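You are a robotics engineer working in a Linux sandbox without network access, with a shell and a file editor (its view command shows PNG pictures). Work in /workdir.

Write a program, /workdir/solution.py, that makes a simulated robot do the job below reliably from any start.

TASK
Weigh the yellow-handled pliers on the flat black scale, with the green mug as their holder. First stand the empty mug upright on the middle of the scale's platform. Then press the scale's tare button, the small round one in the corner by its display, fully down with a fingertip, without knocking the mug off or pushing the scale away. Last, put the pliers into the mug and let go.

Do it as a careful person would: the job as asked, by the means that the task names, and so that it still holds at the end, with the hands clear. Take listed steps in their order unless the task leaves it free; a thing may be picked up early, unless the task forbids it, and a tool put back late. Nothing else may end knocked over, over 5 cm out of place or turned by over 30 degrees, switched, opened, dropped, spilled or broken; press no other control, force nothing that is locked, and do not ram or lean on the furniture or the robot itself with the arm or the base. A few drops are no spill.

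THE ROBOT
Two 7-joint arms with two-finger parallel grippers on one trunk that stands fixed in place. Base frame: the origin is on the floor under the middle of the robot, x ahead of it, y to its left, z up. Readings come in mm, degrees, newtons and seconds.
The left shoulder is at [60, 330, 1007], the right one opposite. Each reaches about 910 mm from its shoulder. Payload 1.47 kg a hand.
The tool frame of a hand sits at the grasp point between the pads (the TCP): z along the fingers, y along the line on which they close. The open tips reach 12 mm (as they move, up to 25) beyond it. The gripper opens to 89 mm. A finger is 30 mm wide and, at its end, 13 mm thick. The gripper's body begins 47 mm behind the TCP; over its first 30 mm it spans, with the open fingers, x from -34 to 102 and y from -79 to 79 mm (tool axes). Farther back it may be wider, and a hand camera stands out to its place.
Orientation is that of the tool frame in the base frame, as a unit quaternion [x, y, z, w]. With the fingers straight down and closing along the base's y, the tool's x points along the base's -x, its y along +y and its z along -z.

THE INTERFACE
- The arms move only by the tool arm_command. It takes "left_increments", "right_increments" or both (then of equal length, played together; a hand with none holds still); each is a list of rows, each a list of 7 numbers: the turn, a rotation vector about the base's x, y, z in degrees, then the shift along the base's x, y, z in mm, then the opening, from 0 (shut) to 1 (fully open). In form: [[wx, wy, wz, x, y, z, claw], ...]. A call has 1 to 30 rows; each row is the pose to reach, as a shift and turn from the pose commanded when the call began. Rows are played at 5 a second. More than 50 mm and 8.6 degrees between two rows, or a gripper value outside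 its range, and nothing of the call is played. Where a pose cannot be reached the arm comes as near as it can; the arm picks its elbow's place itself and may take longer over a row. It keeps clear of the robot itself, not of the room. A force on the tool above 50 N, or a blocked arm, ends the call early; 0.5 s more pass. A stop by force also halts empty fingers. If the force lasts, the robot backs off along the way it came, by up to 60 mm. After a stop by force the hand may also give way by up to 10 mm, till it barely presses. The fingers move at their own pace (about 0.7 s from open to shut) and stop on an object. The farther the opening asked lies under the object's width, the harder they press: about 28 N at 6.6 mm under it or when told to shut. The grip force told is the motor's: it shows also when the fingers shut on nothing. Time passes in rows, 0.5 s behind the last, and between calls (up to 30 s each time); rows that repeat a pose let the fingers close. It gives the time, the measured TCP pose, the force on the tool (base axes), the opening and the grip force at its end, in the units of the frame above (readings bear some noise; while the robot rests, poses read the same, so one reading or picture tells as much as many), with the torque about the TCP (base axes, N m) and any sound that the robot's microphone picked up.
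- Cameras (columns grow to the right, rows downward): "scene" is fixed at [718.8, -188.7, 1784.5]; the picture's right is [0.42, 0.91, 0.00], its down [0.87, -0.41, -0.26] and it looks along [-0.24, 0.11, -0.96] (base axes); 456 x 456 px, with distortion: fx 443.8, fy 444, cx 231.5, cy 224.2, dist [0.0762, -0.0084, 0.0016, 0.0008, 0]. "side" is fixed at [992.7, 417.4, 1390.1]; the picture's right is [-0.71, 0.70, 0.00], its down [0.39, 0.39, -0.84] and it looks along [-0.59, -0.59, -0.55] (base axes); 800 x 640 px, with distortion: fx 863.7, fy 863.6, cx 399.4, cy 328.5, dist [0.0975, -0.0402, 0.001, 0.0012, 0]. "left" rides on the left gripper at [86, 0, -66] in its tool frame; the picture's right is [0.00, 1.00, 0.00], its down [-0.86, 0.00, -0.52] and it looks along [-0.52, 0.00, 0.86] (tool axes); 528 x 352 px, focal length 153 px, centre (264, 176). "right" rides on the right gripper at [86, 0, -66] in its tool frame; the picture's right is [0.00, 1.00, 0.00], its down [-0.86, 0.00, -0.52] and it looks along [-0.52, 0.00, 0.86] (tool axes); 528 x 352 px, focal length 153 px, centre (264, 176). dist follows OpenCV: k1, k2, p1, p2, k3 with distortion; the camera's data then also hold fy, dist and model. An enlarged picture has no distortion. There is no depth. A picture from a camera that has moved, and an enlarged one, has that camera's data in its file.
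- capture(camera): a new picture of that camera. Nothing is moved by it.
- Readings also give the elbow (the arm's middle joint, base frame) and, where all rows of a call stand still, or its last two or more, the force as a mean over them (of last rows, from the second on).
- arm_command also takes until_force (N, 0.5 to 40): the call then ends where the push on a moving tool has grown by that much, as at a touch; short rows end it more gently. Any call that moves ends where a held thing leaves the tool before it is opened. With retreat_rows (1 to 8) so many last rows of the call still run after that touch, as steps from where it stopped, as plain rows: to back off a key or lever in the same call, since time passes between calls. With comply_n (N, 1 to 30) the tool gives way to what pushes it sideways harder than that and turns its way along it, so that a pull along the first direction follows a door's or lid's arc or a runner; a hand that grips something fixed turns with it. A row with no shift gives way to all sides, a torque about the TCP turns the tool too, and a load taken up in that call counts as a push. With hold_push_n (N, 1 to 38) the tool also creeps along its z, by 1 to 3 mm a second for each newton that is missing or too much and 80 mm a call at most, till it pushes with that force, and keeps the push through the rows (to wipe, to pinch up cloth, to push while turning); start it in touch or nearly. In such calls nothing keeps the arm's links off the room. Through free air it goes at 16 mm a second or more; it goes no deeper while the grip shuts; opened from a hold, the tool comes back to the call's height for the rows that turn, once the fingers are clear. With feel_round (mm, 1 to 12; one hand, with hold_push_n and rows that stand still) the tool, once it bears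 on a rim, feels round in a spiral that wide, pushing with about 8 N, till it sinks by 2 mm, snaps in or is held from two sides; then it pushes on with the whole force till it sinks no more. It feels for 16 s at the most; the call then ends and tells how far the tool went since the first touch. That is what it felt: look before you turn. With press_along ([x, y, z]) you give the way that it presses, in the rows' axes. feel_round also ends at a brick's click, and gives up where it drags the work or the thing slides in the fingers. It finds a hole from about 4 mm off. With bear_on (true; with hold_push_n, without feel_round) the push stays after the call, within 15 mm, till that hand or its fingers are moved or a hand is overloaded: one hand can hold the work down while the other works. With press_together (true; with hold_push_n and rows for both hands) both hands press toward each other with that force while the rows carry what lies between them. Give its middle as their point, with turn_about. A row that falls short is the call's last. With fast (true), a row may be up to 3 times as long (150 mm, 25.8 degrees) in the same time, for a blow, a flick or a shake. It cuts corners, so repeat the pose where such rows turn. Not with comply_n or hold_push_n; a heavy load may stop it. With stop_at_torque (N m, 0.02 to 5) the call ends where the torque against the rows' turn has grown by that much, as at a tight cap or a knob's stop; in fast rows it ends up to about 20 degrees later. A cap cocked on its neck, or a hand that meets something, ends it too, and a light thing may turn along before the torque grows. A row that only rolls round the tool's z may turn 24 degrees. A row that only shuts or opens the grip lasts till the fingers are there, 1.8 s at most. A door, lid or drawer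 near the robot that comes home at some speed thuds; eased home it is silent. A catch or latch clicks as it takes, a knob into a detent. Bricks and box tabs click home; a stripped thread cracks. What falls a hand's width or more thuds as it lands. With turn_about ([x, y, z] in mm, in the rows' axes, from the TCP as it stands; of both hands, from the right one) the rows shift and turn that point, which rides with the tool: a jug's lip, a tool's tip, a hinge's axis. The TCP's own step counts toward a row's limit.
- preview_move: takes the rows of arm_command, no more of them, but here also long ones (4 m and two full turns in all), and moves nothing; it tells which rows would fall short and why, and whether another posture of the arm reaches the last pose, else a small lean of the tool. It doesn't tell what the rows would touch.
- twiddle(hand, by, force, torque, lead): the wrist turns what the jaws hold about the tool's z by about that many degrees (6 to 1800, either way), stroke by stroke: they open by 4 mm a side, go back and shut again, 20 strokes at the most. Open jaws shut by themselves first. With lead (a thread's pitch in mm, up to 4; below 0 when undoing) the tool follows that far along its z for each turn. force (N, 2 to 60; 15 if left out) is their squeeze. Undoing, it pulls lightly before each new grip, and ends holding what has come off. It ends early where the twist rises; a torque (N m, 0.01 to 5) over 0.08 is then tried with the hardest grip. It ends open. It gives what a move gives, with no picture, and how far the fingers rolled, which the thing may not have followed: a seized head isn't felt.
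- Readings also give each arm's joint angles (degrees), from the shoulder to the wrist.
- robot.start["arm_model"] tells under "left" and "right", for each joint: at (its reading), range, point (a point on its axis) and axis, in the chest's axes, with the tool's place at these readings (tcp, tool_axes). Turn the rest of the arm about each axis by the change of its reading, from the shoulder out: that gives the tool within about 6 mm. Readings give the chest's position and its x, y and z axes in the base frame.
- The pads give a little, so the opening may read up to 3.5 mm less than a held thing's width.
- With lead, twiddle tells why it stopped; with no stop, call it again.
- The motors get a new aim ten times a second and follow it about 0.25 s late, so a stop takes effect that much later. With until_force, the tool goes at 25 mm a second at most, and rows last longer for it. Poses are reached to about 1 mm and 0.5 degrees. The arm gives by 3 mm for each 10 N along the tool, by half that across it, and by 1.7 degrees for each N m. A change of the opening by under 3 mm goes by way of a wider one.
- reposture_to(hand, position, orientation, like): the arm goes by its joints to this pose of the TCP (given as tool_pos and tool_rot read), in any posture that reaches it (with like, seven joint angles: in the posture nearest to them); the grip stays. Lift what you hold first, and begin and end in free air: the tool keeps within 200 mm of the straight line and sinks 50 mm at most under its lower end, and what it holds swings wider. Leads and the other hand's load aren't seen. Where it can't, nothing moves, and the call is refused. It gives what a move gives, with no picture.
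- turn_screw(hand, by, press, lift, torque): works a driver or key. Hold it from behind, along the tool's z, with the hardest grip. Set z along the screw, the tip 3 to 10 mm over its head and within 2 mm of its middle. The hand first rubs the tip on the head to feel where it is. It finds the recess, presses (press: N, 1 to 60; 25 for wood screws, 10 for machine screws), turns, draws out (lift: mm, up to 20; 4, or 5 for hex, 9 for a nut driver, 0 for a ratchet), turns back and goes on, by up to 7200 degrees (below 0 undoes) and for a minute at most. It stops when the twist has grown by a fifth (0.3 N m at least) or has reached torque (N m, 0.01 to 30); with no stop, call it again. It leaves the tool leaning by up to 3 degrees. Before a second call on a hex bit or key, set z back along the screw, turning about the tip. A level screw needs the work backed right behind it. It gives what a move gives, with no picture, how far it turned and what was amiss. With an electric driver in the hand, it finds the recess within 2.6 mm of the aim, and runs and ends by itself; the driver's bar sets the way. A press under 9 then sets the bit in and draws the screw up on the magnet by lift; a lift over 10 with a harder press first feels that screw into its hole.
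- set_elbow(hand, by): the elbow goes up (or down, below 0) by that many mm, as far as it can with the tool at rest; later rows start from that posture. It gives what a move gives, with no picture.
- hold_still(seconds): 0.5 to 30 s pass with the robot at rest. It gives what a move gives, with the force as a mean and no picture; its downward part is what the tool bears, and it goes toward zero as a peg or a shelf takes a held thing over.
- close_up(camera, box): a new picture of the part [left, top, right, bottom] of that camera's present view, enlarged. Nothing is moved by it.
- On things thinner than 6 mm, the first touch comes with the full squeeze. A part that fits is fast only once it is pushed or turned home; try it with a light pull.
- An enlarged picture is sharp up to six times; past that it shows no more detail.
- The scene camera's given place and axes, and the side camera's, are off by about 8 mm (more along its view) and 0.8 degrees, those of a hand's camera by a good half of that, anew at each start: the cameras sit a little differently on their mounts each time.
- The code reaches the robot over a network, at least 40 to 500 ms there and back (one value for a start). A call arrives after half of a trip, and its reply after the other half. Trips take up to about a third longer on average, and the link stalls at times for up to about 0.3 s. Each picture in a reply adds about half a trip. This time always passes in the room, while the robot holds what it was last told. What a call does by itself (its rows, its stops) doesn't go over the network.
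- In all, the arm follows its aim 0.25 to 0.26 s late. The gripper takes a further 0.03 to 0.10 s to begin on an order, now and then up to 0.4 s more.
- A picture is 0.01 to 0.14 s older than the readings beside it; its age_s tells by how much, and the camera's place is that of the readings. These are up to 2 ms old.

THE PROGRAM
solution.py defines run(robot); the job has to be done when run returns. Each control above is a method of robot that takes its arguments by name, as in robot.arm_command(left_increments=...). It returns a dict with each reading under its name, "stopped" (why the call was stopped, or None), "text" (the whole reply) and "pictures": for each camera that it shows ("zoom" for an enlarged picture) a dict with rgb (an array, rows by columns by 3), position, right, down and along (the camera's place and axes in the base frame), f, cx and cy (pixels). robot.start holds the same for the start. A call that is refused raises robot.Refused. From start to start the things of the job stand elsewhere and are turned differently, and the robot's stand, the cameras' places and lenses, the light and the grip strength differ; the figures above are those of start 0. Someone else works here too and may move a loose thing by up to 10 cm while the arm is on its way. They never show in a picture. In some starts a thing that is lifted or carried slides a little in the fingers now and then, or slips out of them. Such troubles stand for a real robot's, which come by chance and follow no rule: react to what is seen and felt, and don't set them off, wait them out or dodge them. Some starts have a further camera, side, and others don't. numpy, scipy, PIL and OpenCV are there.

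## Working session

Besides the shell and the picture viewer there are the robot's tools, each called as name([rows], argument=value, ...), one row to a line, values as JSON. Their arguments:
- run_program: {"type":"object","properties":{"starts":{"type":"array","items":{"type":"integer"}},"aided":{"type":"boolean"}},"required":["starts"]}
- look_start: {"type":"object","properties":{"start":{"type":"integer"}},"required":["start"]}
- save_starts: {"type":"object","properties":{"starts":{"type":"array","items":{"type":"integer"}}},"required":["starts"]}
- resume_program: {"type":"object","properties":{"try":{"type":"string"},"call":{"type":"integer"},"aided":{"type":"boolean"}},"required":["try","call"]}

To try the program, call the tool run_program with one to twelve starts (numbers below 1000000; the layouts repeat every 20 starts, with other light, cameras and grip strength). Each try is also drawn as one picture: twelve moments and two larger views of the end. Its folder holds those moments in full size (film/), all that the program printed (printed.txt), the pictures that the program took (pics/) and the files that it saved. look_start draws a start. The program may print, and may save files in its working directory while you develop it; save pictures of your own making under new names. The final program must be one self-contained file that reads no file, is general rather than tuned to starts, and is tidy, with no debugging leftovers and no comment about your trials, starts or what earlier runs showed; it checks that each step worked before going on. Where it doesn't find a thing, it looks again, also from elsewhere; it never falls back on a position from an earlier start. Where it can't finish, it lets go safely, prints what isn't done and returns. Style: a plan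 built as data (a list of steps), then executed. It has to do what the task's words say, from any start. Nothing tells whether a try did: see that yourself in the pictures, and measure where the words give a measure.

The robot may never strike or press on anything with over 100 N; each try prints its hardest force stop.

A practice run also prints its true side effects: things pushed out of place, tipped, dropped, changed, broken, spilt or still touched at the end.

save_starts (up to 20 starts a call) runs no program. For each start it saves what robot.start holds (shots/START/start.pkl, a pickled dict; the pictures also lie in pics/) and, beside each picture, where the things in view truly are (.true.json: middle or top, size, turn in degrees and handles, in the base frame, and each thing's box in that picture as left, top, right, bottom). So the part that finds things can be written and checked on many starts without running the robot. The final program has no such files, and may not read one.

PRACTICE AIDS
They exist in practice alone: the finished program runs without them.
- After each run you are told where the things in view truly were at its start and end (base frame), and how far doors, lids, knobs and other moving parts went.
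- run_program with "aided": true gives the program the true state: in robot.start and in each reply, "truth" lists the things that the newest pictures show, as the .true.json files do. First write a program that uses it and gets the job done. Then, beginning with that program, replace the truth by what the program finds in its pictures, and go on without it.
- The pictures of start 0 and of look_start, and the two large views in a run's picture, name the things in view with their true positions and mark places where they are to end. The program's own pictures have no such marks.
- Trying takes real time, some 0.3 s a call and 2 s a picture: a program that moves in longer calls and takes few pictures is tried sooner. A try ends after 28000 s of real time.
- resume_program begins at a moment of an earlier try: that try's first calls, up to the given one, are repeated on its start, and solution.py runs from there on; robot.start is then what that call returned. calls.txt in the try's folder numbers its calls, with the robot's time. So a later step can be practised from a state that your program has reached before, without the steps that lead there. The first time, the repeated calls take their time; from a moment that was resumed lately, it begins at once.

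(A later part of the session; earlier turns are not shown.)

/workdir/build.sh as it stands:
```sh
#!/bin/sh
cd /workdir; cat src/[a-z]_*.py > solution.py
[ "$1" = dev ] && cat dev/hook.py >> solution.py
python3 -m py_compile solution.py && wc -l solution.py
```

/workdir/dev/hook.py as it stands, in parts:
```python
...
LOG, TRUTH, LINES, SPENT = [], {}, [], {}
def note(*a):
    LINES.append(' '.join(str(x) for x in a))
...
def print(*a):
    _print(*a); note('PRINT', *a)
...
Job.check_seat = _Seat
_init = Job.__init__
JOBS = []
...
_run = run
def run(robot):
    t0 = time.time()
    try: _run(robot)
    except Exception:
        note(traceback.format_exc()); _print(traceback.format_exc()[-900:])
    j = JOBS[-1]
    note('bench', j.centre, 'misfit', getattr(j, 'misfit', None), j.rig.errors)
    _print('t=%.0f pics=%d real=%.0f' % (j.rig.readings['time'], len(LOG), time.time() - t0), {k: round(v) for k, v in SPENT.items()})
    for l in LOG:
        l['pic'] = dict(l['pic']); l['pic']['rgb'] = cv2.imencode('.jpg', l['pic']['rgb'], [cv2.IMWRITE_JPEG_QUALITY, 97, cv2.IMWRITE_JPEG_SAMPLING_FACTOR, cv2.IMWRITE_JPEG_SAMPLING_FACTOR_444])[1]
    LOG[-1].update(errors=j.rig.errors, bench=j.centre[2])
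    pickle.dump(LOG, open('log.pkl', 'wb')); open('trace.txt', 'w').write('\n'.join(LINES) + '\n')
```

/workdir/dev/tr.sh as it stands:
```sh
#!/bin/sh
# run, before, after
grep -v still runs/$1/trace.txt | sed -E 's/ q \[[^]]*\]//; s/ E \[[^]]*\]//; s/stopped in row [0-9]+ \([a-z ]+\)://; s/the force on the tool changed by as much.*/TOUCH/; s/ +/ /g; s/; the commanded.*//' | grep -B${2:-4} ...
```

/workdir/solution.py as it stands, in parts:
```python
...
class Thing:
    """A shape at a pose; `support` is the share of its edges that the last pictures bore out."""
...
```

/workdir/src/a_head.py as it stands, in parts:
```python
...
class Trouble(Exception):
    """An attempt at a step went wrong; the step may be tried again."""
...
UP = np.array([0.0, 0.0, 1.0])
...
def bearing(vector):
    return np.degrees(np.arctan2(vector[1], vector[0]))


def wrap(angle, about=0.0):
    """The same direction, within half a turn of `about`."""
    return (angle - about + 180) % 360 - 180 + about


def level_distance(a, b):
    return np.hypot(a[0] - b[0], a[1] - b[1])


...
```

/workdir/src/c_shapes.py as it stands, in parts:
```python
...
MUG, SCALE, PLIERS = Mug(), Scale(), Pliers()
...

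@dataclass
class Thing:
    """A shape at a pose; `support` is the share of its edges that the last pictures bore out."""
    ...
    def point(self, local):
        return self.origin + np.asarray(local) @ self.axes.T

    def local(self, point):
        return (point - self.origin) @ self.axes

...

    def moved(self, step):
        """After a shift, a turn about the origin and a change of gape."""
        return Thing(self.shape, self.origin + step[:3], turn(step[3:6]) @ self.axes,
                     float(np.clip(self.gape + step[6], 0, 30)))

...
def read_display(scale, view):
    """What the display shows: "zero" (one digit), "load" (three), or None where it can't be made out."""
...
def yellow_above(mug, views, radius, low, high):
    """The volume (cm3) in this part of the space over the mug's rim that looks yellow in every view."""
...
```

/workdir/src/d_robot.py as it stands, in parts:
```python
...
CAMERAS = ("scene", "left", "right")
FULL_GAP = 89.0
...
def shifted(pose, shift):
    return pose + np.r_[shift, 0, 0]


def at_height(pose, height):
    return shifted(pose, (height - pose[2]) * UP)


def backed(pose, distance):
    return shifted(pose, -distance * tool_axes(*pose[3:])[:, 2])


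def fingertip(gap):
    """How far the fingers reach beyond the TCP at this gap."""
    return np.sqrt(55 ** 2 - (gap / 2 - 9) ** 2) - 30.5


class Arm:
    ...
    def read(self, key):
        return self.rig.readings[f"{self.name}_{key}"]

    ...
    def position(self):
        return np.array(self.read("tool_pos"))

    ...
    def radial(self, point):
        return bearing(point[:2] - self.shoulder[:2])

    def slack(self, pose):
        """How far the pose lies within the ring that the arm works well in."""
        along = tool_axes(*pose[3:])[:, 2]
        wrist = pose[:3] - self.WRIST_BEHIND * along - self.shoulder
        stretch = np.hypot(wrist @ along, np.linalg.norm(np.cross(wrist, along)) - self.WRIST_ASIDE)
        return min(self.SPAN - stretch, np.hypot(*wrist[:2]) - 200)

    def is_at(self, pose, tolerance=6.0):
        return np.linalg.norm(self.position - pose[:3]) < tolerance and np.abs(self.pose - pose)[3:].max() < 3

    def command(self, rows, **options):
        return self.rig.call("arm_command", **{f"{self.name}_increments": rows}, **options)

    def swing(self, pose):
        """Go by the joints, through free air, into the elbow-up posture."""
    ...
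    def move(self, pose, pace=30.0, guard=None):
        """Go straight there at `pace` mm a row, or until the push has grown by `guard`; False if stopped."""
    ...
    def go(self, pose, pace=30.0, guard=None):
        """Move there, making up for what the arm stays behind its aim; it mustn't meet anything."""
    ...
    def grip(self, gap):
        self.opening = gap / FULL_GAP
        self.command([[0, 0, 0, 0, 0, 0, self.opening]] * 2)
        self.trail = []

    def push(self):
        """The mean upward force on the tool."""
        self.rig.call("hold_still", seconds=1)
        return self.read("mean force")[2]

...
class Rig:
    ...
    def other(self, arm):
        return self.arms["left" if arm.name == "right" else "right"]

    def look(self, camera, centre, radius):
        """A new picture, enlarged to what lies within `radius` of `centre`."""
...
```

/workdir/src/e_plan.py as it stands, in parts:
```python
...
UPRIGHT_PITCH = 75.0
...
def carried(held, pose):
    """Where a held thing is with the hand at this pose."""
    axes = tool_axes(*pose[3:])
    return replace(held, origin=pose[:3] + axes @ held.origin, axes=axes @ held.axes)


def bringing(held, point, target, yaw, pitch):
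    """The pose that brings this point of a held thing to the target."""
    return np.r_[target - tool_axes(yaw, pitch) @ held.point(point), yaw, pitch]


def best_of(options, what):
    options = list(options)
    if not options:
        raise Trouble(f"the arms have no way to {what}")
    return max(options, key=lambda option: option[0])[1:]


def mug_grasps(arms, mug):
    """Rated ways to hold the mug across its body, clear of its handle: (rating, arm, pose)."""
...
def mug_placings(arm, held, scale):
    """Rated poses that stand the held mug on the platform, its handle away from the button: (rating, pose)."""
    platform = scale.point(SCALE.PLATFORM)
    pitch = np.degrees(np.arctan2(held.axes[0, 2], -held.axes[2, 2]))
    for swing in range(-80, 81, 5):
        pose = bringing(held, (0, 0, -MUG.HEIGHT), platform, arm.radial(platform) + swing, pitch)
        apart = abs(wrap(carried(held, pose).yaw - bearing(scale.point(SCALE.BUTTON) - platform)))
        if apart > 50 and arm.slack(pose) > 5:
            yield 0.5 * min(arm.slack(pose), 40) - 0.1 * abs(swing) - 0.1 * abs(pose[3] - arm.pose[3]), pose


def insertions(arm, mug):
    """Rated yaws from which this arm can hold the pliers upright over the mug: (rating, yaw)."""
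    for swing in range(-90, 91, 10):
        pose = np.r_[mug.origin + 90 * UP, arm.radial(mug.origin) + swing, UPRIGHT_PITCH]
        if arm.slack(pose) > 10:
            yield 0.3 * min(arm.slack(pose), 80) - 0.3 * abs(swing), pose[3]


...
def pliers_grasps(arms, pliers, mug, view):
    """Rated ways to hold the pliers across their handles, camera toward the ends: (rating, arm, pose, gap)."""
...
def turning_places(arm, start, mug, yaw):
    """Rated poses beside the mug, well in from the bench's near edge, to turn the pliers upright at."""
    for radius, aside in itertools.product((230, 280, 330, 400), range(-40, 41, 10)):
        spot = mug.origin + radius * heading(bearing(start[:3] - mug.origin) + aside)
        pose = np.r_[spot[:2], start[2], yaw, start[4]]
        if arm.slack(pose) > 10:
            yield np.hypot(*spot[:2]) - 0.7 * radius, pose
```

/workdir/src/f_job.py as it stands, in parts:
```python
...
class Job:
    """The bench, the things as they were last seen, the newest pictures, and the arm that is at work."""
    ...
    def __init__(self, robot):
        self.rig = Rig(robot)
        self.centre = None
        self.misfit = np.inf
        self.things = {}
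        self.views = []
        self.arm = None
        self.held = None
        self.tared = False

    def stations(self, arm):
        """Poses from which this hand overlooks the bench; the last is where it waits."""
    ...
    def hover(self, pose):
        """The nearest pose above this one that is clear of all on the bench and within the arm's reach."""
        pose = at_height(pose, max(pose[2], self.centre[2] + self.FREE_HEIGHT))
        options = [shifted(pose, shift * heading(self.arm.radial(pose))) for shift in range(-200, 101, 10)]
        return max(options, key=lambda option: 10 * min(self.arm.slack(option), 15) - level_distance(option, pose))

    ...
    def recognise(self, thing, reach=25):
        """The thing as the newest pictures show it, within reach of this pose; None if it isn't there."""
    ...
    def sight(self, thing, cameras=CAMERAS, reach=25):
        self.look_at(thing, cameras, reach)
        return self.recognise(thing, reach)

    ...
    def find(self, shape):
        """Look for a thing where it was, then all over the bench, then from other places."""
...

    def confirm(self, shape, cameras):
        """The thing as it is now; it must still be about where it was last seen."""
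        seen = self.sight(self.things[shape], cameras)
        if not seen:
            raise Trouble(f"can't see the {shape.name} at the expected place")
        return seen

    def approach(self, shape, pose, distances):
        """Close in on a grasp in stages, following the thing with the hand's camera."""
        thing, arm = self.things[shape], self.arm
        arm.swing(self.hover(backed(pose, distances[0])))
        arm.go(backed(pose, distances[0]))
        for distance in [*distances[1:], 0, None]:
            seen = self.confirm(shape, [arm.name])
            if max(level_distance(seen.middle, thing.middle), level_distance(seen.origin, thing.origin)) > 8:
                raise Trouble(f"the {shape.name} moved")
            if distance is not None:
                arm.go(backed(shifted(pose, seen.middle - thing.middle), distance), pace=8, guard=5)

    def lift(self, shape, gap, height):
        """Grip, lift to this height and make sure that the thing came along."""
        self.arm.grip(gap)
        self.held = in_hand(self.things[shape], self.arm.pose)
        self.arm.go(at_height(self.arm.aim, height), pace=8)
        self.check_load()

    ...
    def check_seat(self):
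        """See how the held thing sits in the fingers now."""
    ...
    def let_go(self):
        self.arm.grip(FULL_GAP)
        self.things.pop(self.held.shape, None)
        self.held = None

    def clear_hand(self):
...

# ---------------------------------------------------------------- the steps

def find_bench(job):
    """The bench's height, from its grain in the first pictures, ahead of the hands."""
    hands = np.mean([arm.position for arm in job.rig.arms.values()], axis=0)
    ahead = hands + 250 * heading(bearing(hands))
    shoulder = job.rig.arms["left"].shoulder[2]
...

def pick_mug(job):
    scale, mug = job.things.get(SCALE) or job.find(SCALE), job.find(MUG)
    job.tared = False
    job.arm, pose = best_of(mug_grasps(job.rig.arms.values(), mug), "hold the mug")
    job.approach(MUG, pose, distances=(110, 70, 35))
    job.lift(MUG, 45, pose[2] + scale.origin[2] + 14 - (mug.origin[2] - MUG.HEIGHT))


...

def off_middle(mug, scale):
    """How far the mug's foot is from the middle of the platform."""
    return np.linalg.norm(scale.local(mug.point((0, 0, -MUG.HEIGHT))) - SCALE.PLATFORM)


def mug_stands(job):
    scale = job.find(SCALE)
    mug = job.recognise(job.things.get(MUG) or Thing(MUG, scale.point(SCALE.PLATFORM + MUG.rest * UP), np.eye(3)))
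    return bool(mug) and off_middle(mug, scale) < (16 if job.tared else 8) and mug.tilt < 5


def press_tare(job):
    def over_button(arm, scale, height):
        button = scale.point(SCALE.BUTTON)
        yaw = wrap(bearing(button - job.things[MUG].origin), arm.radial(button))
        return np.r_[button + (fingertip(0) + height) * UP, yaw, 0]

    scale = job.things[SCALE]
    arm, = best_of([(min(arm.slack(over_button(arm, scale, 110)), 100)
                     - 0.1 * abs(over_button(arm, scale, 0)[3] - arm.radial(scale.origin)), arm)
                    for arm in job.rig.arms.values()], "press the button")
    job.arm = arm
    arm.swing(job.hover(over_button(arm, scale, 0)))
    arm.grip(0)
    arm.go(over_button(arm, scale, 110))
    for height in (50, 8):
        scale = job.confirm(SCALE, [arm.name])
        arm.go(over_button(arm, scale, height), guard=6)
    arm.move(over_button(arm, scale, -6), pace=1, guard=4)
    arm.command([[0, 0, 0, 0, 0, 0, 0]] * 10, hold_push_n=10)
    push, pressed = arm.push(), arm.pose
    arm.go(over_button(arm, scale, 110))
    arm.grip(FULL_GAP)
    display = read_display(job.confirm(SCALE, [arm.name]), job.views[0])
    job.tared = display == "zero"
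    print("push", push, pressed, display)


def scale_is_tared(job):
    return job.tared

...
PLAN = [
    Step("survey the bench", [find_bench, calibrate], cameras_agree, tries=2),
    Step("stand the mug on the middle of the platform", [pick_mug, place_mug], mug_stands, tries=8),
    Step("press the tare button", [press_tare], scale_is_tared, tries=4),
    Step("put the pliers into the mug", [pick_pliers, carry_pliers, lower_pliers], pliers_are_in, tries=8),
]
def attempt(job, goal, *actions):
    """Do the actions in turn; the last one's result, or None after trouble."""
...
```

```bash
cd /workdir && ls runs | tail -20; dev/tr.sh 008_start3 12 8; echo ------; dev/tr.sh 008_start14 12 8
```

```text
002_start0
003_start0
004_start12
004_start13
004_start14
004_start6
005_start20
006_start1
007_start1
007_start13
007_start6
008_start0
008_start13
008_start14
008_start2
008_start3
008_start4
008_start7
008_start9
 34.9 l pick_mug/approach/swing [ 699. 32.3 1035.2 -25.2 20. ] F [-0.2, 0.6, -1.8] gap 88.7 0.1 
 36.3 l pick_mug/approach/go [698.4 31.5 974.9 -25.3 19.9] F [-0.8, -0.5, -0.4] gap 88.7 0.2 
SEE 21 ['l'] mug [732.5 16.2 895.5] yaw 1 tilt 0 gape 0 s 0.66 ERR [-0.8 0.5 0.5] a -0 ttilt 0
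 39.0 l pick_mug/approach/go [711.6 25.5 937. -25.2 20. ] F [0.4, 0.1, 0.2] gap 88.7 0.2 
SEE 22 ['l'] mug [733.7 14.6 895.5] yaw 2 tilt 0 gape 0 s 0.57 ERR [ 0.4 -1. 0.5] a 1 ttilt 0
 41.5 l pick_mug/approach/go [723.2 19.3 903.6 -25.2 20. ] F [0.3, -0.6, -0.4] gap 88.7 0.1 
SEE 23 ['l'] mug [732.8 14.7 895.5] yaw 2 tilt 0 gape 0 s 0.47 ERR [-0.5 -1. 0.5] a 1 ttilt 0
 44.0 l pick_mug/approach/go [733.7 14.8 871.2 -25.2 20. ] F [-0.1, 0.5, -0.5] gap 88.7 0.0 
SEE 24 ['l'] mug [733.4 15.4 895.5] yaw 0 tilt 0 gape 0 s 0.46 ERR [ 0.1 -0.2 0.5] a -1 ttilt 0
 45.5 l pick_mug/lift/grip [734. 15.3 871.3 -25.2 20. ] F [0.4, 0.5, 1.1] gap 77.1 26.6 
 47.2 l pick_mug/lift/go [732.8 14.7 903.2 -25.2 20. ] F [0.8, 0.2, -3.4] gap 77.6 27.0 
 51.9 l place_mug/go [692.3 45.1 910.5 -24.2 21. ] F [0.0, 0.3, -1.9] gap 77.6 26.8 TOUCH
PRINT stand the mug on the middle of the platform: the left arm stopped: TOUCH
 54.8 l clear_hand [731.5 15.9 902. -25.1 20.2] F [0.2, -1.5, -2.7] gap 77.6 27.1 
 56.2 l clear_hand [731.5 15.4 896.1 -25.1 20.1] F [-0.4, 0.7, -1.7] gap 77.6 27.0 TOUCH
 57.4 l clear_hand/let_go/grip [731.6 15.6 896.8 -25.1 20.2] F [0.2, 0.5, 0.2] gap 88.6 0.1 
 59.2 l clear_hand [711.2 24.7 962.2 -25.1 20.1] F [0.2, 0.3, -0.3] gap 88.6 0.0 
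 60.5 l clear_hand [ 711. 25. 1036.2 -25.1 20.2] F [-0.1, 0.0, -0.2] gap 88.6 0.1 
 63.1 l clear_hand/swing [ 479.3 344. 1115.1 -70.6 52.3] F [-0.1, -0.2, 0.8] gap 88.6 0.1 
SEE 25 ['s', 'l', 'r'] scale [577.2 100.5 818.5] yaw -1 tilt 0 gape 0 s 0.89 ERR [-1.5 0.5 0.5] a 0 ttilt 0
SEE 25 ['s', 'l', 'r'] NONE mug
SEE 31 ['s', 'l', 'r'] mug [737. 12.1 895.5] yaw 1 tilt 0 gape 0 s 0.48 ERR [-1.3 0.4 0.5] a -0 ttilt 0
 76.1 l pick_mug/approach/swing [ 703. 28.3 1035.4 -25.2 19.9] F [0.2, -0.1, -0.8] gap 88.6 0.0 
 77.5 l pick_mug/approach/go [703.6 29.3 974.5 -25.1 20. ] F [0.1, 0.3, -0.7] gap 88.6 0.1 
SEE 34 ['l'] mug [737. 11.7 895.5] yaw 1 tilt 0 gape 0 s 0.68 ERR [-1.3 0. 0.5] a 0 ttilt 0
 80.2 l pick_mug/approach/go [714.7 21.9 937.1 -25.1 20.1] F [-1.3, 0.3, 0.8] gap 88.6 0.1 
SEE 35 ['l'] NONE mug
PRINT stand the mug on the middle of the platform: can't see the mug at the expected place
 82.3 l clear_hand [ 693.3 31.6 1003.2 -25.1 20.1] F [0.5, -0.6, 0.4] gap 88.6 0.0 
 83.5 l clear_hand [ 694.4 32.5 1035.6 -25.1 20. ] F [-0.1, -0.2, -0.4] gap 88.6 0.0 
 86.0 l clear_hand/swing [ 479.8 344.2 1115.4 -71. 52.1] F [-0.1, 0.7, -0.1] gap 88.6 0.2 
SEE 36 ['s', 'l', 'r'] scale [577.3 100.5 818.5] yaw -1 tilt 0 gape 0 s 0.89 ERR [-1.3 0.5 0.5] a 0 ttilt 0
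SEE 36 ['s', 'l', 'r'] NONE mug
SEE 39 ['s', 'l', 'r'] NONE mug
SEE 45 ['s', 'l', 'r'] mug [830.7 -2.8 895.5] yaw 1 tilt 0 gape 0 s 0.43 ERR [-0.6 0.5 0.5] a 0 ttilt 0
 102.1 r pick_mug/approach/swing [ 759.5 -33.3 1035.3 23.1 44.7] F [-0.6, 0.6, -0.2] gap 88.7 0.1 
------
 37.8 r pick_mug/approach/swing [ 816.6 -98.7 1034.1 33.6 45.2] F [-0.4, 0.8, 0.1] gap 88.9 0.0 
 39.4 r pick_mug/approach/go [816.7 -98.1 962.6 33.6 45.2] F [0.5, 0.2, 0.8] gap 88.9 0.2 
SEE 21 ['r'] mug [884.5 -52.6 893.9] yaw -178 tilt 0 gape 0 s 0.41 ERR [-2.2 -0.6 -1.1] a -1 ttilt 0
 42.5 r pick_mug/approach/go [839.6 -81. 934.8 33.5 45. ] F [-0.3, -1.0, -0.1] gap 88.9 0.0 
SEE 22 ['r'] mug [884.5 -52.5 893.9] yaw -178 tilt 0 gape 0 s 0.54 ERR [-2.1 -0.4 -1.1] a -1 ttilt 0
 45.3 r pick_mug/approach/go [861.1 -67.6 909.7 33.6 45. ] F [-0.1, 0.6, 0.2] gap 88.9 0.0 
SEE 23 ['r'] mug [885.1 -52.5 893.9] yaw -178 tilt 0 gape 0 s 0.64 ERR [-1.5 -0.5 -1.1] a -1 ttilt 0
 48.2 r pick_mug/approach/go [881.1 -52.9 885.8 33.6 45.1] F [-1.0, -0.2, 0.5] gap 88.9 0.0 
SEE 24 ['r'] mug [884.9 -51.7 893.9] yaw -177 tilt 0 gape 0 s 0.61 ERR [-1.8 0.3 -1.1] a 0 ttilt 0
 50.0 r pick_mug/lift/grip [881.2 -53.5 886.6 33.7 45.1] F [0.8, -1.6, 1.0] gap 78.6 28.2 
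 52.7 r pick_mug/lift/go [881.4 -55.8 918.2 33.7 45. ] F [0.3, -0.5, -3.0] gap 78.1 28.2 
 64.2 r place_mug/go [683.4 21.1 923.5 35.8 45.7] F [0.5, -0.6, -2.3] gap 78.1 27.7 TOUCH
PRINT stand the mug on the middle of the platform: the right arm stopped: TOUCH
 73.7 r clear_hand [882.6 -53.6 918.2 33.4 45. ] F [0.0, 0.4, -3.6] gap 78.1 28.6 
 75.4 r clear_hand [882.8 -54.3 911.3 33.3 45.4] F [0.1, -0.7, -1.0] gap 78.1 27.8 TOUCH
 77.5 r clear_hand/let_go/grip [883. -53.6 910.5 33.3 44.9] F [-0.3, 0.5, -0.3] gap 88.5 0.0 
 79.5 r clear_hand [841. -80.8 959.8 33.3 44.9] F [0.7, 0.5, 0.5] gap 88.5 0.0 
 81.0 r clear_hand [ 839.8 -81. 1033.2 33.4 45. ] F [-0.1, -0.7, 0.5] gap 88.5 0.0 
 83.5 r clear_hand/swing [ 471.4 -410.5 1113.9 66.6 52. ] F [-0.3, 0.4, -0.3] gap 88.5 0.1 
SEE 25 ['s', 'l', 'r'] scale [578.5 49.2 816.9] yaw -0 tilt 0 gape 0 s 0.82 ERR [-1.5 -0.8 -1.1] a -0 ttilt 0
SEE 25 ['s', 'l', 'r'] NONE mug
--
 200.9 r pick_pliers/approach/swing [ 545. -313.8 1033.8 195.5 -0.1] F [0.4, -0.3, -0.7] gap 78.8 0.0 
 202.6 r pick_pliers/approach/go [ 544. -313.3 931.7 -164.5 -0.1] F [-0.8, 1.0, -0.2] gap 78.8 0.1 
SEE 58 ['r'] pliers [ 627.5 -291.7 807.4] yaw -165 tilt 0 gape 1 s 0.83 ERR [-0.6 -0.8 -1.1] a 0 ttilt 0
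 206.3 r pick_pliers/approach/go [ 544.7 -314.1 886.6 -164.5 -0.1] F [0.8, 0.3, 0.6] gap 78.8 0.1 
SEE 59 ['r'] pliers [ 627.6 -291.9 807.4] yaw -165 tilt 0 gape 1 s 0.77 ERR [-0.5 -0.9 -1.1] a 0 ttilt 0
 209.6 r pick_pliers/approach/go [ 544.4 -314.9 850.6 -164.5 -0.1] F [-1.2, 0.0, 0.1] gap 78.8 0.1 
SEE 60 ['r'] pliers [ 628.4 -291.2 807.4] yaw -165 tilt 0 gape 1 s 0.69 ERR [ 0.3 -0.3 -1.1] a 0 ttilt 0
 212.8 r pick_pliers/approach/go [ 545.7 -313.5 822.8 -164.5 -0.1] F [0.0, 0.3, 0.0] gap 78.8 0.0 
SEE 61 ['r'] pliers [ 625.9 -291.6 807.4] yaw -165 tilt 0 gape 1 s 0.66 ERR [-2.2 -0.6 -1.1] a 0 ttilt 0
 215.3 r pick_pliers/lift/grip [ 545.7 -313.7 823. -164.5 -0.2] F [-0.1, -0.7, -0.8] gap 58.2 28.1 
 218.2 r pick_pliers/lift/go [ 546.5 -315.1 896.9 -164.5 -0.1] F [-0.2, -0.4, -1.8] gap 58.2 28.1 
 222.0 r carry_pliers/go [ 571.9 -283.8 896.5 -132.8 -0.1] F [0.0, -0.1, -0.2] gap 30.2 0.0 the held thing left the tool
PRINT put the pliers into the mug: the right arm stopped: the held thing left the tool
 223.5 r clear_hand/let_go/grip [ 571.9 -284.3 896.5 -132.9 -0.1] F [-0.5, -0.2, 0.5] gap 88.8 0.1 
 225.4 r clear_hand [ 571.5 -284.8 966.2 -132.9 -0.1] F [0.3, 0.1, 1.0] gap 88.8 0.0 
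 227.0 r clear_hand [ 570.1 -285.6 1032.3 -132.9 -0.1] F [-0.5, 0.3, -0.6] gap 88.8 0.2 
 232.4 r clear_hand/swing [ 471.9 -410.8 1114.3 -293.3 51.9] F [-0.5, 0.7, 0.1] gap 88.8 0.1 
SEE 62 ['s', 'l', 'r'] scale [578.8 49.2 816.9] yaw -0 tilt 0 gape 0 s 0.74 ERR [-1.2 -0.8 -1.1] a -0 ttilt 0
SEE 62 ['s', 'l', 'r'] mug [578.8 67.4 911.9] yaw -172 tilt 0 gape 0 s 0.63 ERR [-1.7 -0.2 -1.1] a 0 ttilt 0
PRINT ['zero', None, 'zero'] 0.0 0.0
SEE 71 ['s', 'l', 'r'] pliers [ 631.3 -289.5 807.4] yaw -156 tilt 0 gape 1 s 0.74 ERR [-0.8 -0.7 -1.1] a -0 ttilt 0
 248.2 r pick_pliers/grip [ 472. -410.9 1114.3 66.7 51.9] F [-0.2, 0.4, 0.5] gap 78.6 0.0 
 253.9 r pick_pliers/approach/swing [ 554.1 -323.8 1033.8 203.8 -0. ] F [-0.2, 0.2, 0.3] gap 78.6 0.0 
 255.7 r pick_pliers/approach/go [ 552.1 -325. 932.8 -156.2 -0. ] F [0.6, 0.3, -0.2] gap 78.6 0.1 
SEE 74 ['r'] pliers [ 631.7 -289.9 807.4] yaw -156 tilt 0 gape 1 s 0.83 ERR [-0.4 -1. -1.1] a -0 ttilt 0
 259.6 r pick_pliers/approach/go [ 553.3 -324.7 886.9 -156.2 -0. ] F [-0.1, -0.1, -0.7] gap 78.6 0.2 
SEE 75 ['r'] pliers [ 631.9 -290. 807.4] yaw -156 tilt 0 gape 1 s 0.77 ERR [-0.2 -1.1 -1.1] a -0 ttilt 0
 263.1 r pick_pliers/approach/go [ 554.1 -324.1 849.6 -156.2 -0. ] F [-0.2, -0.4, -0.1] gap 78.6 0.0 
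SEE 76 ['r'] pliers [ 632. -289.7 807.4] yaw -156 tilt 0 gape 1 s 0.70 ERR [-0. -0.8 -1.1] a 0 ttilt 0
 266.2 r pick_pliers/approach/go [ 553.4 -324.1 821.6 -156.2 -0. ] F [0.3, -0.2, -0.4] gap 78.6 0.0 
SEE 77 ['r'] pliers [ 630.1 -290.6 807.4] yaw -156 tilt 0 gape 1 s 0.69 ERR [-1.9 -1.7 -1.1] a 0 ttilt 0
 268.3 r pick_pliers/lift/grip [ 553.5 -324.2 821.9 -156.2 0. ] F [0.0, -0.5, 1.0] gap 57.9 28.1 
 270.7 r pick_pliers/lift/go [ 554.8 -324. 877.9 -156.2 -0.1] F [-0.2, 0.1, 0.8] gap 30.4 0.1 the held thing left the tool
PRINT put the pliers into the mug: the right arm stopped: the held thing left the tool
 272.2 r clear_hand/let_go/grip [ 554. -324.3 877. -156.2 -0. ] F [0.6, 0.7, 0.5] gap 88.9 0.1 
 274.2 r clear_hand [ 554. -323.8 947.9 -156.2 -0. ] F [-0.6, 0.6, 0.0] gap 88.9 0.1 
 275.7 r clear_hand [ 554.9 -323.4 1033. -156.2 -0. ] F [0.5, -0.4, 0.5] gap 88.9 0.0 
 281.4 r clear_hand/swing [ 471.9 -411.1 1114. -293.2 52.2] F [-0.8, -0.5, -0.3] gap 88.9 0.0 
SEE 78 ['s', 'l', 'r'] scale [578.8 49.2 816.9] yaw -0 tilt 0 gape 0 s 0.74 ERR [-1.2 -0.8 -1.1] a -0 ttilt 0
SEE 78 ['s', 'l', 'r'] mug [578.7 67.3 911.9] yaw -172 tilt 0 gape 0 s 0.64 ERR [-1.8 -0.3 -1.1] a 0 ttilt 0
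PRINT ['zero', None, 'zero'] 0.0 0.0
SEE 87 ['s', 'l', 'r'] pliers [ 629.2 -292. 807.4] yaw -159 tilt 0 gape 1 s 0.73 ERR [-0.3 -0.8 -1.1] a -0 ttilt 0
```

```bash
cd /workdir && cp -r src dev/src_008 && python3 - <<'EOF'
import re
def sub(path, old, new):
    s = open(path).read()
    assert s.count(old) == 1, (path, old, s.count(old))
    open(path, 'w').write(s.replace(old, new))

C, D, E, F = ('src/%s.py' % n for n in ('c_shapes', 'd_robot', 'e_plan', 'f_job'))

sub(C, '''    def moved(self, step):''', '''    def distance(self, other):
        """How far it lies from another pose of the same thing."""
        return max(np.linalg.norm(self.origin - other.origin), np.linalg.norm(self.middle - other.middle))

    def moved(self, step):''')

sub(E, '''- 0.1 * abs(swing) - 0.1 * abs(pose[3] - arm.pose[3]), pose''', '''- 0.1 * abs(swing) - 0.05 * abs(pose[3] - arm.aim[3]), pose''')

sub(F, '''        self.held = None
        self.tared = False
''', '''        self.held = None
        self.failed_grasps = []
        self.tared = False
''')

sub(F, '''    def confirm(self, shape, cameras):
        """The thing as it is now; it must still be about where it was last seen."""
        seen = self.sight(self.things[shape], cameras)
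        if not seen:
            raise Trouble(f"can't see the {shape.name} at the expected place")
        return seen

    def approach(self, shape, pose, distances):
        """Close in on a grasp in stages, following the thing with the hand's camera."""
        thing, arm = self.things[shape], self.arm
        arm.swing(self.hover(backed(pose, distances[0])))
        arm.go(backed(pose, distances[0]))
        for distance in [*distances[1:], 0, None]:
            seen = self.confirm(shape, [arm.name])
            if max(level_distance(seen.middle, thing.middle), level_distance(seen.origin, thing.origin)) > 8:
                raise Trouble(f"the {shape.name} moved")
            if distance is not None:
                arm.go(backed(shifted(pose, seen.middle - thing.middle), distance), pace=8, guard=5)
''', '''    def confirm(self, thing, cameras, leeway=8):
        """The thing as it is now, which must be within `leeway` of this pose."""
        seen = self.sight(thing, cameras) or self.sight(thing, cameras, reach=120)
        if not seen or seen.distance(thing) > leeway:
            raise Trouble(f"the {thing.shape.name} can't be seen at the expected place")
        return seen

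    def choose_grasp(self, options, what):
        """The best of the rated grasps; those like one that has failed rate lower."""
        return best_of([(rating - sum(20 for failed in self.failed_grasps if np.linalg.norm(pose - failed) < 12),
                         arm, pose, *rest) for rating, arm, pose, *rest in options], what)

    def approach(self, thing, pose, distances):
        """Close in on a grasp in stages, following the thing with the hand's camera."""
        arm = self.arm
        self.failed_grasps.append(pose)
        arm.swing(self.hover(backed(pose, distances[0])))
        arm.go(backed(pose, distances[0]))
        for distance in distances[1:]:
            shift = self.confirm(thing, [arm.name]).middle - thing.middle
            arm.go(backed(shifted(pose, shift), distance), pace=8, guard=5)
        self.confirm(thing, [arm.name])
        self.failed_grasps.pop()
''')

sub(F, '''        self.arm.grip(FULL_GAP)
        self.things.pop(self.held.shape, None)
        self.held = None
''', '''        self.arm.grip(FULL_GAP)
        self.things[self.held.shape] = settled(carried(self.held, self.arm.pose))
        self.held = None
''')

s = open(F).read()
a, b = s.index('def pick_mug(job):'), s.index('@dataclass\nclass Step')
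s = s[:a] + '''def off_middle(mug, scale):
    """How far the mug's foot is from the middle of the platform."""
    return np.linalg.norm(scale.local(mug.point((0, 0, -MUG.HEIGHT))) - SCALE.PLATFORM)


def pick_mug(job):
    scale, mug = job.things.get(SCALE) or job.find(SCALE), job.find(MUG)
    if handles_stick_out(mug, job.views):
        raise Trouble("the pliers are in the mug")
    job.tared = False
    job.arm, pose = job.choose_grasp(mug_grasps(job.rig.arms.values(), mug), "hold the mug")
    job.approach(mug, pose, distances=(110, 70, 35, 0))
    job.lift(MUG, 45, pose[2] + scale.origin[2] + OVER_PLATFORM - (mug.origin[2] - MUG.HEIGHT))


def carry_mug(job):
    """Low and in short legs; after each, see how the mug sits in the fingers and where the scale is."""
    arm, gripped = job.arm, job.held
    for _ in range(12):
        job.check_seat()
        scale = job.confirm(job.things[SCALE], CAMERAS, leeway=150)
        if job.held.distance(gripped) > 12 and off_middle(carried(job.held, arm.pose), scale) > 50:
            raise Trouble("the mug slid in the fingers")
        pose, = best_of(mug_placings(arm, job.held, scale), "stand the mug on the scale")
        pose = shifted(pose, OVER_PLATFORM * UP)
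        if arm.is_at(pose):
            return
        if pose[2] > arm.aim[2] + 4:
            arm.go(at_height(arm.aim, pose[2]), pace=8)
        arm.go(arm.aim + (pose - arm.aim) / (1 + level_distance(pose, arm.aim) // 90), pace=20, guard=6)
    raise Trouble("the mug doesn't get over the platform")


def place_mug(job):
    arm = job.arm
    pose = bringing(job.held, (0, 0, -MUG.HEIGHT), job.things[SCALE].point(SCALE.PLATFORM), *arm.aim[3:])
    arm.move(shifted(pose, -8 * UP), pace=1.5, guard=4)
    if arm.push() < -1:
        raise Trouble("the platform doesn't bear the mug")
    job.let_go()


def mug_stands(job):
    scale = job.find(SCALE)
    mug = MUG in job.things and job.recognise(job.things[MUG]) or job.find(MUG)
    return off_middle(mug, scale) < (NEAR_MIDDLE if job.tared else ON_MIDDLE) and mug.tilt < 5


def press_tare(job):
    scale, mug = job.things[SCALE], job.things[MUG]
    job.arm, = best_of(pressing_arms(job.rig.arms.values(), scale, mug), "press the button")
    arm = job.arm
    arm.swing(job.hover(over_button(arm, scale, mug, 0)))
    arm.grip(0)
    arm.go(over_button(arm, scale, mug, 110))
    for height in (50, 8):
        scale = job.confirm(scale, [arm.name])
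        arm.go(over_button(arm, scale, mug, height), guard=6)
    arm.move(over_button(arm, scale, mug, -6), pace=1, guard=4)
    arm.command([[0, 0, 0, 0, 0, 0, arm.opening]] * 10, hold_push_n=10)
    pressed = arm.push() > 7 and arm.is_at(over_button(arm, scale, mug, -2))
    arm.go(over_button(arm, scale, mug, 110))
    arm.grip(FULL_GAP)
    scale = job.confirm(scale, [arm.name])
    job.tared = pressed and read_display(scale, job.views[0]) != "load"


def scale_is_tared(job):
    return job.tared


def pick_pliers(job):
    pliers = job.find(PLIERS)
    grasps = pliers_grasps(job.rig.arms.values(), pliers, job.things[MUG], job.views[0])
    job.arm, pose, gap = job.choose_grasp(grasps, "hold the pliers")
    job.arm.grip(gap)
    job.approach(pliers, pose, distances=(110, 65, 28, 0))
    job.lift(PLIERS, 30, pose[2] + 75)


def carry_pliers(job):
    """Turn them nose down beside the mug, then bring them over it."""
    arm, mug = job.arm, job.things[MUG]
    yaw, = best_of(insertions(arm, mug), "reach over the mug")
    beside, = best_of(turning_places(arm, arm.aim, mug, yaw), "turn the pliers upright")
    arm.go(beside, pace=20)
    arm.go(np.r_[beside[:2], over_mug(job.held, mug, yaw)[2:]], pace=20)
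    job.check_seat()
    over = over_mug(job.held, mug, yaw)
    arm.go(at_height(arm.aim, over[2]))
    arm.go(over, pace=20)


def lower_pliers(job):
    arm = job.arm
    for _ in range(3):
        job.check_seat()
        mug = job.confirm(job.things[MUG], ["scene", job.rig.other(arm).name], leeway=NEAR_MIDDLE)
        if off_middle(mug, job.things[SCALE]) > NEAR_MIDDLE:
            raise Trouble("the mug has left the middle of the platform")
        over = over_mug(job.held, mug, arm.aim[3])
        arm.go(over)
        nose = carried(job.held, over).point((PLIERS.NOSE, 0, 0))
        bottom = shifted(over, (mug.origin[2] - MUG.DEPTH - nose[2]) * UP)
        arm.move(shifted(bottom, -5 * UP), pace=4.5, guard=4)
        if arm.position[2] < bottom[2] + 15:
            job.let_go()
            return
        arm.go(over)
    raise Trouble("the pliers don't go into the mug")


def pliers_are_in(job):
    """Their handles stick out of the mug, and the scale has taken their weight."""
    scale, mug = job.things[SCALE], job.things[MUG]
    views = [job.rig.look(camera, mug.origin, 170) for camera in CAMERAS]
    return handles_stick_out(mug, views) and all(read_display(scale, view) != "zero" for view in views)


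''' + s[b:]
s = s.replace('''# ---------------------------------------------------------------- the steps
''', '''# ---------------------------------------------------------------- the steps

OVER_PLATFORM = 14.0
ON_MIDDLE, NEAR_MIDDLE = 8.0, 16.0

''')
s = s.replace('[pick_mug, place_mug]', '[pick_mug, carry_mug, place_mug]')
a = s.index('def run(robot):')
s = s[:a] + '''def first_undone(job, count):
    """The first of the plan's first `count` steps whose goal doesn't hold, else the one after them."""
    return next((index for index, step in enumerate(PLAN[:count]) if not attempt(job, step.goal, step.check)), count)


def run(robot):
    """Take the steps in their order; after each, go back to the first whose goal doesn't hold."""
    job, index = Job(robot), 0
    tries_left = [step.tries for step in PLAN]
    while index < len(PLAN) and tries_left[index]:
        tries_left[index] -= 1
        attempt(job, PLAN[index].goal, *PLAN[index].actions)
        attempt(job, "clear the hands", Job.clear_hand)
        index = first_undone(job, index + 1)
    print("Not done: " + "; ".join(step.goal for step in PLAN[index:]) if PLAN[index:] else "Done.")
'''
open(F, 'w').write(s)

sub(E, '''def insertions(arm, mug):''', '''def over_button(arm, scale, mug, height):
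    """The pose with the shut fingertips this far over the button, the hand's camera away from the mug."""
    button = scale.point(SCALE.BUTTON)
    return np.r_[button + (fingertip(0) + height) * UP, wrap(bearing(button - mug.origin), arm.radial(button)), 0]


def pressing_arms(arms, scale, mug):
    """The arms, rated by how easily they reach the button: (rating, arm)."""
    for arm in arms:
        pose = over_button(arm, scale, mug, 110)
        yield min(arm.slack(pose), 100) - 0.1 * abs(pose[3] - arm.radial(pose)), arm


def over_mug(held, mug, yaw):
    """The pose that holds the pliers nose down over the mug's mouth."""
    return bringing(held, (PLIERS.GUARDS, 0, 0), mug.origin + 88 * UP, yaw, UPRIGHT_PITCH)


def insertions(arm, mug):''')

s = open(C).read()
s += '''

def handles_stick_out(mug, views):
    """Whether the pliers' handles come out of the mug's mouth and stand above it."""
    return min(yellow_above(mug, views, 33, -15, 3), yellow_above(mug, views, 85, 30, 75)) > 0.3
'''
open(C, 'w').write(s)
EOF
grep -n "still\|PRINT push" runs/008_start0/trace.txt | head; grep -n "place_mug" runs/008_start*/trace.txt | grep -v "go " | sed -E 's/ q \[[^]]*\]//; s/ E \[[^]]*\]//' | cut -c1-170; grep -h "PRINT push" runs/008_start*/trace.txt
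```

```text
20:   still [([-0.07, -0.09, 0.1], [-0.03, -0.03, -0.02]), ([-0.14, 0.14, -2.86], [0.01, -0.04, -0.02])]
22:   still [([0.01, 0.08, 0.09], [-0.02, 0.0, -0.01]), ([-0.08, -0.05, -3.09], [0.03, 0.0, 0.04])]
41:   still [([-0.17, -0.18, -0.28], [-0.03, 0.02, -0.02]), ([-2.96, -2.68, 10.56], [-0.02, 0.1, 0.02])]
46:PRINT push 10.56 [635.1 -35.  842.7 -62.   -0.1] zero
65:   still [([-0.09, 0.1, -0.1], [0.03, -0.03, 0.01]), ([-0.02, 0.09, -1.79], [0.04, 0.05, 0.01])]
70:   still [([0.06, -0.06, -0.11], [-0.03, 0.01, 0.02]), ([-0.02, -0.19, -1.74], [-0.04, 0.0, 0.01])]
78:   still [([0.14, -0.12, 0.08], [0.0, -0.02, 0.02]), ([0.1, -0.29, -1.78], [-0.02, 0.0, -0.01])]
runs/008_start0/trace.txt:25:    67.1 r place_mug [574.5  66.  895.1  27.6  30.2] F [-0.3, 0.2, -1.7] gap 77.5 27.6 stopped in row 12 (right hand): the force on the tool 
runs/008_start0/trace.txt:26:    68.2 r place_mug/let_go/grip [574.4  66.1 895.1  27.5  30.5] F [-1.0, -0.5, -0.2] gap 88.7 0.1  
runs/008_start13/trace.txt:42:   117.0 l place_mug [360.4 456.8 888.2  23.2  10.8] F [0.5, 0.1, -1.1] gap 78.9 23.9 stopped in row 12 (left hand): the force on the tool c
runs/008_start13/trace.txt:43:   118.4 l place_mug/let_go/grip [361.2 456.9 888.5  23.2  10.8] F [0.3, 0.1, -0.2] gap 88.6 0.1  
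runs/008_start14/trace.txt:48:   134.1 r place_mug [574.8  65.8 905.4  27.5  49.8] F [-0.8, 0.6, -1.5] gap 79.0 28.2 stopped in row 12 (right hand): the force on the tool
runs/008_start14/trace.txt:49:   135.4 r place_mug/let_go/grip [574.9  65.8 905.4  27.5  49.8] F [0.1, -1.8, 0.4] gap 88.8 0.0  
runs/008_start2/trace.txt:25:    81.0 r place_mug [576.7 114.6 894.4  40.7  60.1] F [0.0, 0.4, -1.7] gap 79.1 20.7 stopped in row 13 (right hand): the force on the tool c
runs/008_start2/trace.txt:26:    82.5 r place_mug/let_go/grip [576.6 115.6 894.7  40.7  60.1] F [-0.3, -0.3, -0.1] gap 89.0 0.1  
runs/008_start3/trace.txt:61:   134.4 r place_mug [577.8 116.4 896.2  25.9  45.2] F [-0.9, -1.1, -1.0] gap 78.5 26.4 stopped in row 13 (right hand): the force on the tool
runs/008_start3/trace.txt:62:   135.6 r place_mug/let_go/grip [578.2 116.7 896.3  25.8  45.7] F [-0.1, 0.7, -1.2] gap 89.0 0.0  
runs/008_start4/trace.txt:25:    76.2 l place_mug [579.8 166.7 889.2  12.9  15.6] F [-0.7, 0.3, -1.3] gap 77.6 25.5 stopped in row 13 (left hand): the force on the tool c
runs/008_start4/trace.txt:26:    77.6 l place_mug/let_go/grip [579.9 166.7 889.3  13.   15.6] F [0.4, -1.3, -0.1] gap 89.1 0.0  
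runs/008_start7/trace.txt:25:    69.0 l place_mug [577.2 164.8 892.9  17.6  61.5] F [0.6, -1.3, -2.1] gap 77.2 28.0 stopped in row 9 (left hand): the force on the tool ch
runs/008_start7/trace.txt:26:    70.2 l place_mug/let_go/grip [577.3 164.9 893.   17.6  61.5] F [-0.2, -0.4, -0.4] gap 89.1 0.0  
runs/008_start9/trace.txt:25:    86.3 l place_mug [576.1 167.7 904.6 -17.4  45.4] F [-0.3, -0.3, -2.0] gap 79.0 24.1 stopped in row 13 (left hand): the force on the tool 
runs/008_start9/trace.txt:26:    87.9 l place_mug/let_go/grip [576.7 168.5 904.5 -17.4  45.6] F [0.7, 0.2, 0.3] gap 88.8 0.0  
PRINT push 10.56 [635.1 -35.  842.7 -62.   -0.1] zero
PRINT push 9.19 [474.  423.6 842.6 -17.1  -0.1] zero
PRINT push 10.05 [633.  -36.4 842.6 -62.3   0.1] zero
PRINT push 9.6 [633.9  14.  842.5 -62.7  -0. ] zero
PRINT push 10.74 [632.   13.1 842.5 -62.3   0.1] zero
PRINT push 9.79 [634.1  64.4 842.6 -62.9   0.1] zero
PRINT push 9.97 [636.5  63.7 842.5 -61.4  -0.3] zero
PRINT push 9.82 [635.6  63.9 842.8 -62.4   0. ] zero
```

```bash
cd /workdir && cat > dev/ed.py <<'EOF'
def sub(path, old, new):
    s = open(path).read()
    assert s.count(old) == 1, (path, old, s.count(old))
    open(path, 'w').write(s.replace(old, new))
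A, B, C, D, E, F = ('/workdir/src/%s.py' % n for n in ('a_head', 'b_view', 'c_shapes', 'd_robot', 'e_plan', 'f_job'))
EOF
python3 - <<'EOF'
exec(open('/workdir/dev/ed.py').read())
sub(F, "        self.things[self.held.shape] = settled(carried(self.held, self.arm.pose))\n", "        self.things.pop(self.held.shape, None)\n")
sub(F, '''    arm.move(shifted(pose, -8 * UP), pace=1.5, guard=4)
    if arm.push() < -1:
        raise Trouble("the platform doesn't bear the mug")
''', '''    if arm.move(shifted(pose, -12 * UP), pace=1.5, guard=4):
        raise Trouble("the mug doesn't meet the platform")
''')
sub(F, '''    mug = MUG in job.things and job.recognise(job.things[MUG]) or job.find(MUG)
''', '''    expected = job.things.get(MUG) or Thing(MUG, scale.point(SCALE.PLATFORM + MUG.rest * UP), np.eye(3))
    mug = job.recognise(expected) or job.find(MUG)
''')
sub('/workdir/dev/hook.py', "_init = Job.__init__", '''_ya = handles_stick_out
def handles_stick_out(mug, views):
    note('YELLOW', yellow_above(mug, views, 33, -15, 3), yellow_above(mug, views, 85, 30, 75)); return _ya(mug, views)
_rd = read_display
def read_display(scale, view):
    r = _rd(scale, view); note('DISPLAY', view.camera, r); return r
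_init = Job.__init__''')
sub('/workdir/dev/hook.py', "len(LOG), time.time() - t0), {k: round(v) for k, v in SPENT.items()})", "len(LOG), time.time() - t0))")
EOF
./build.sh dev; python3 -m pyflakes solution.py 2>&1 | head
```

```text
1202 solution.py
python3.13: No module named pyflakes
```

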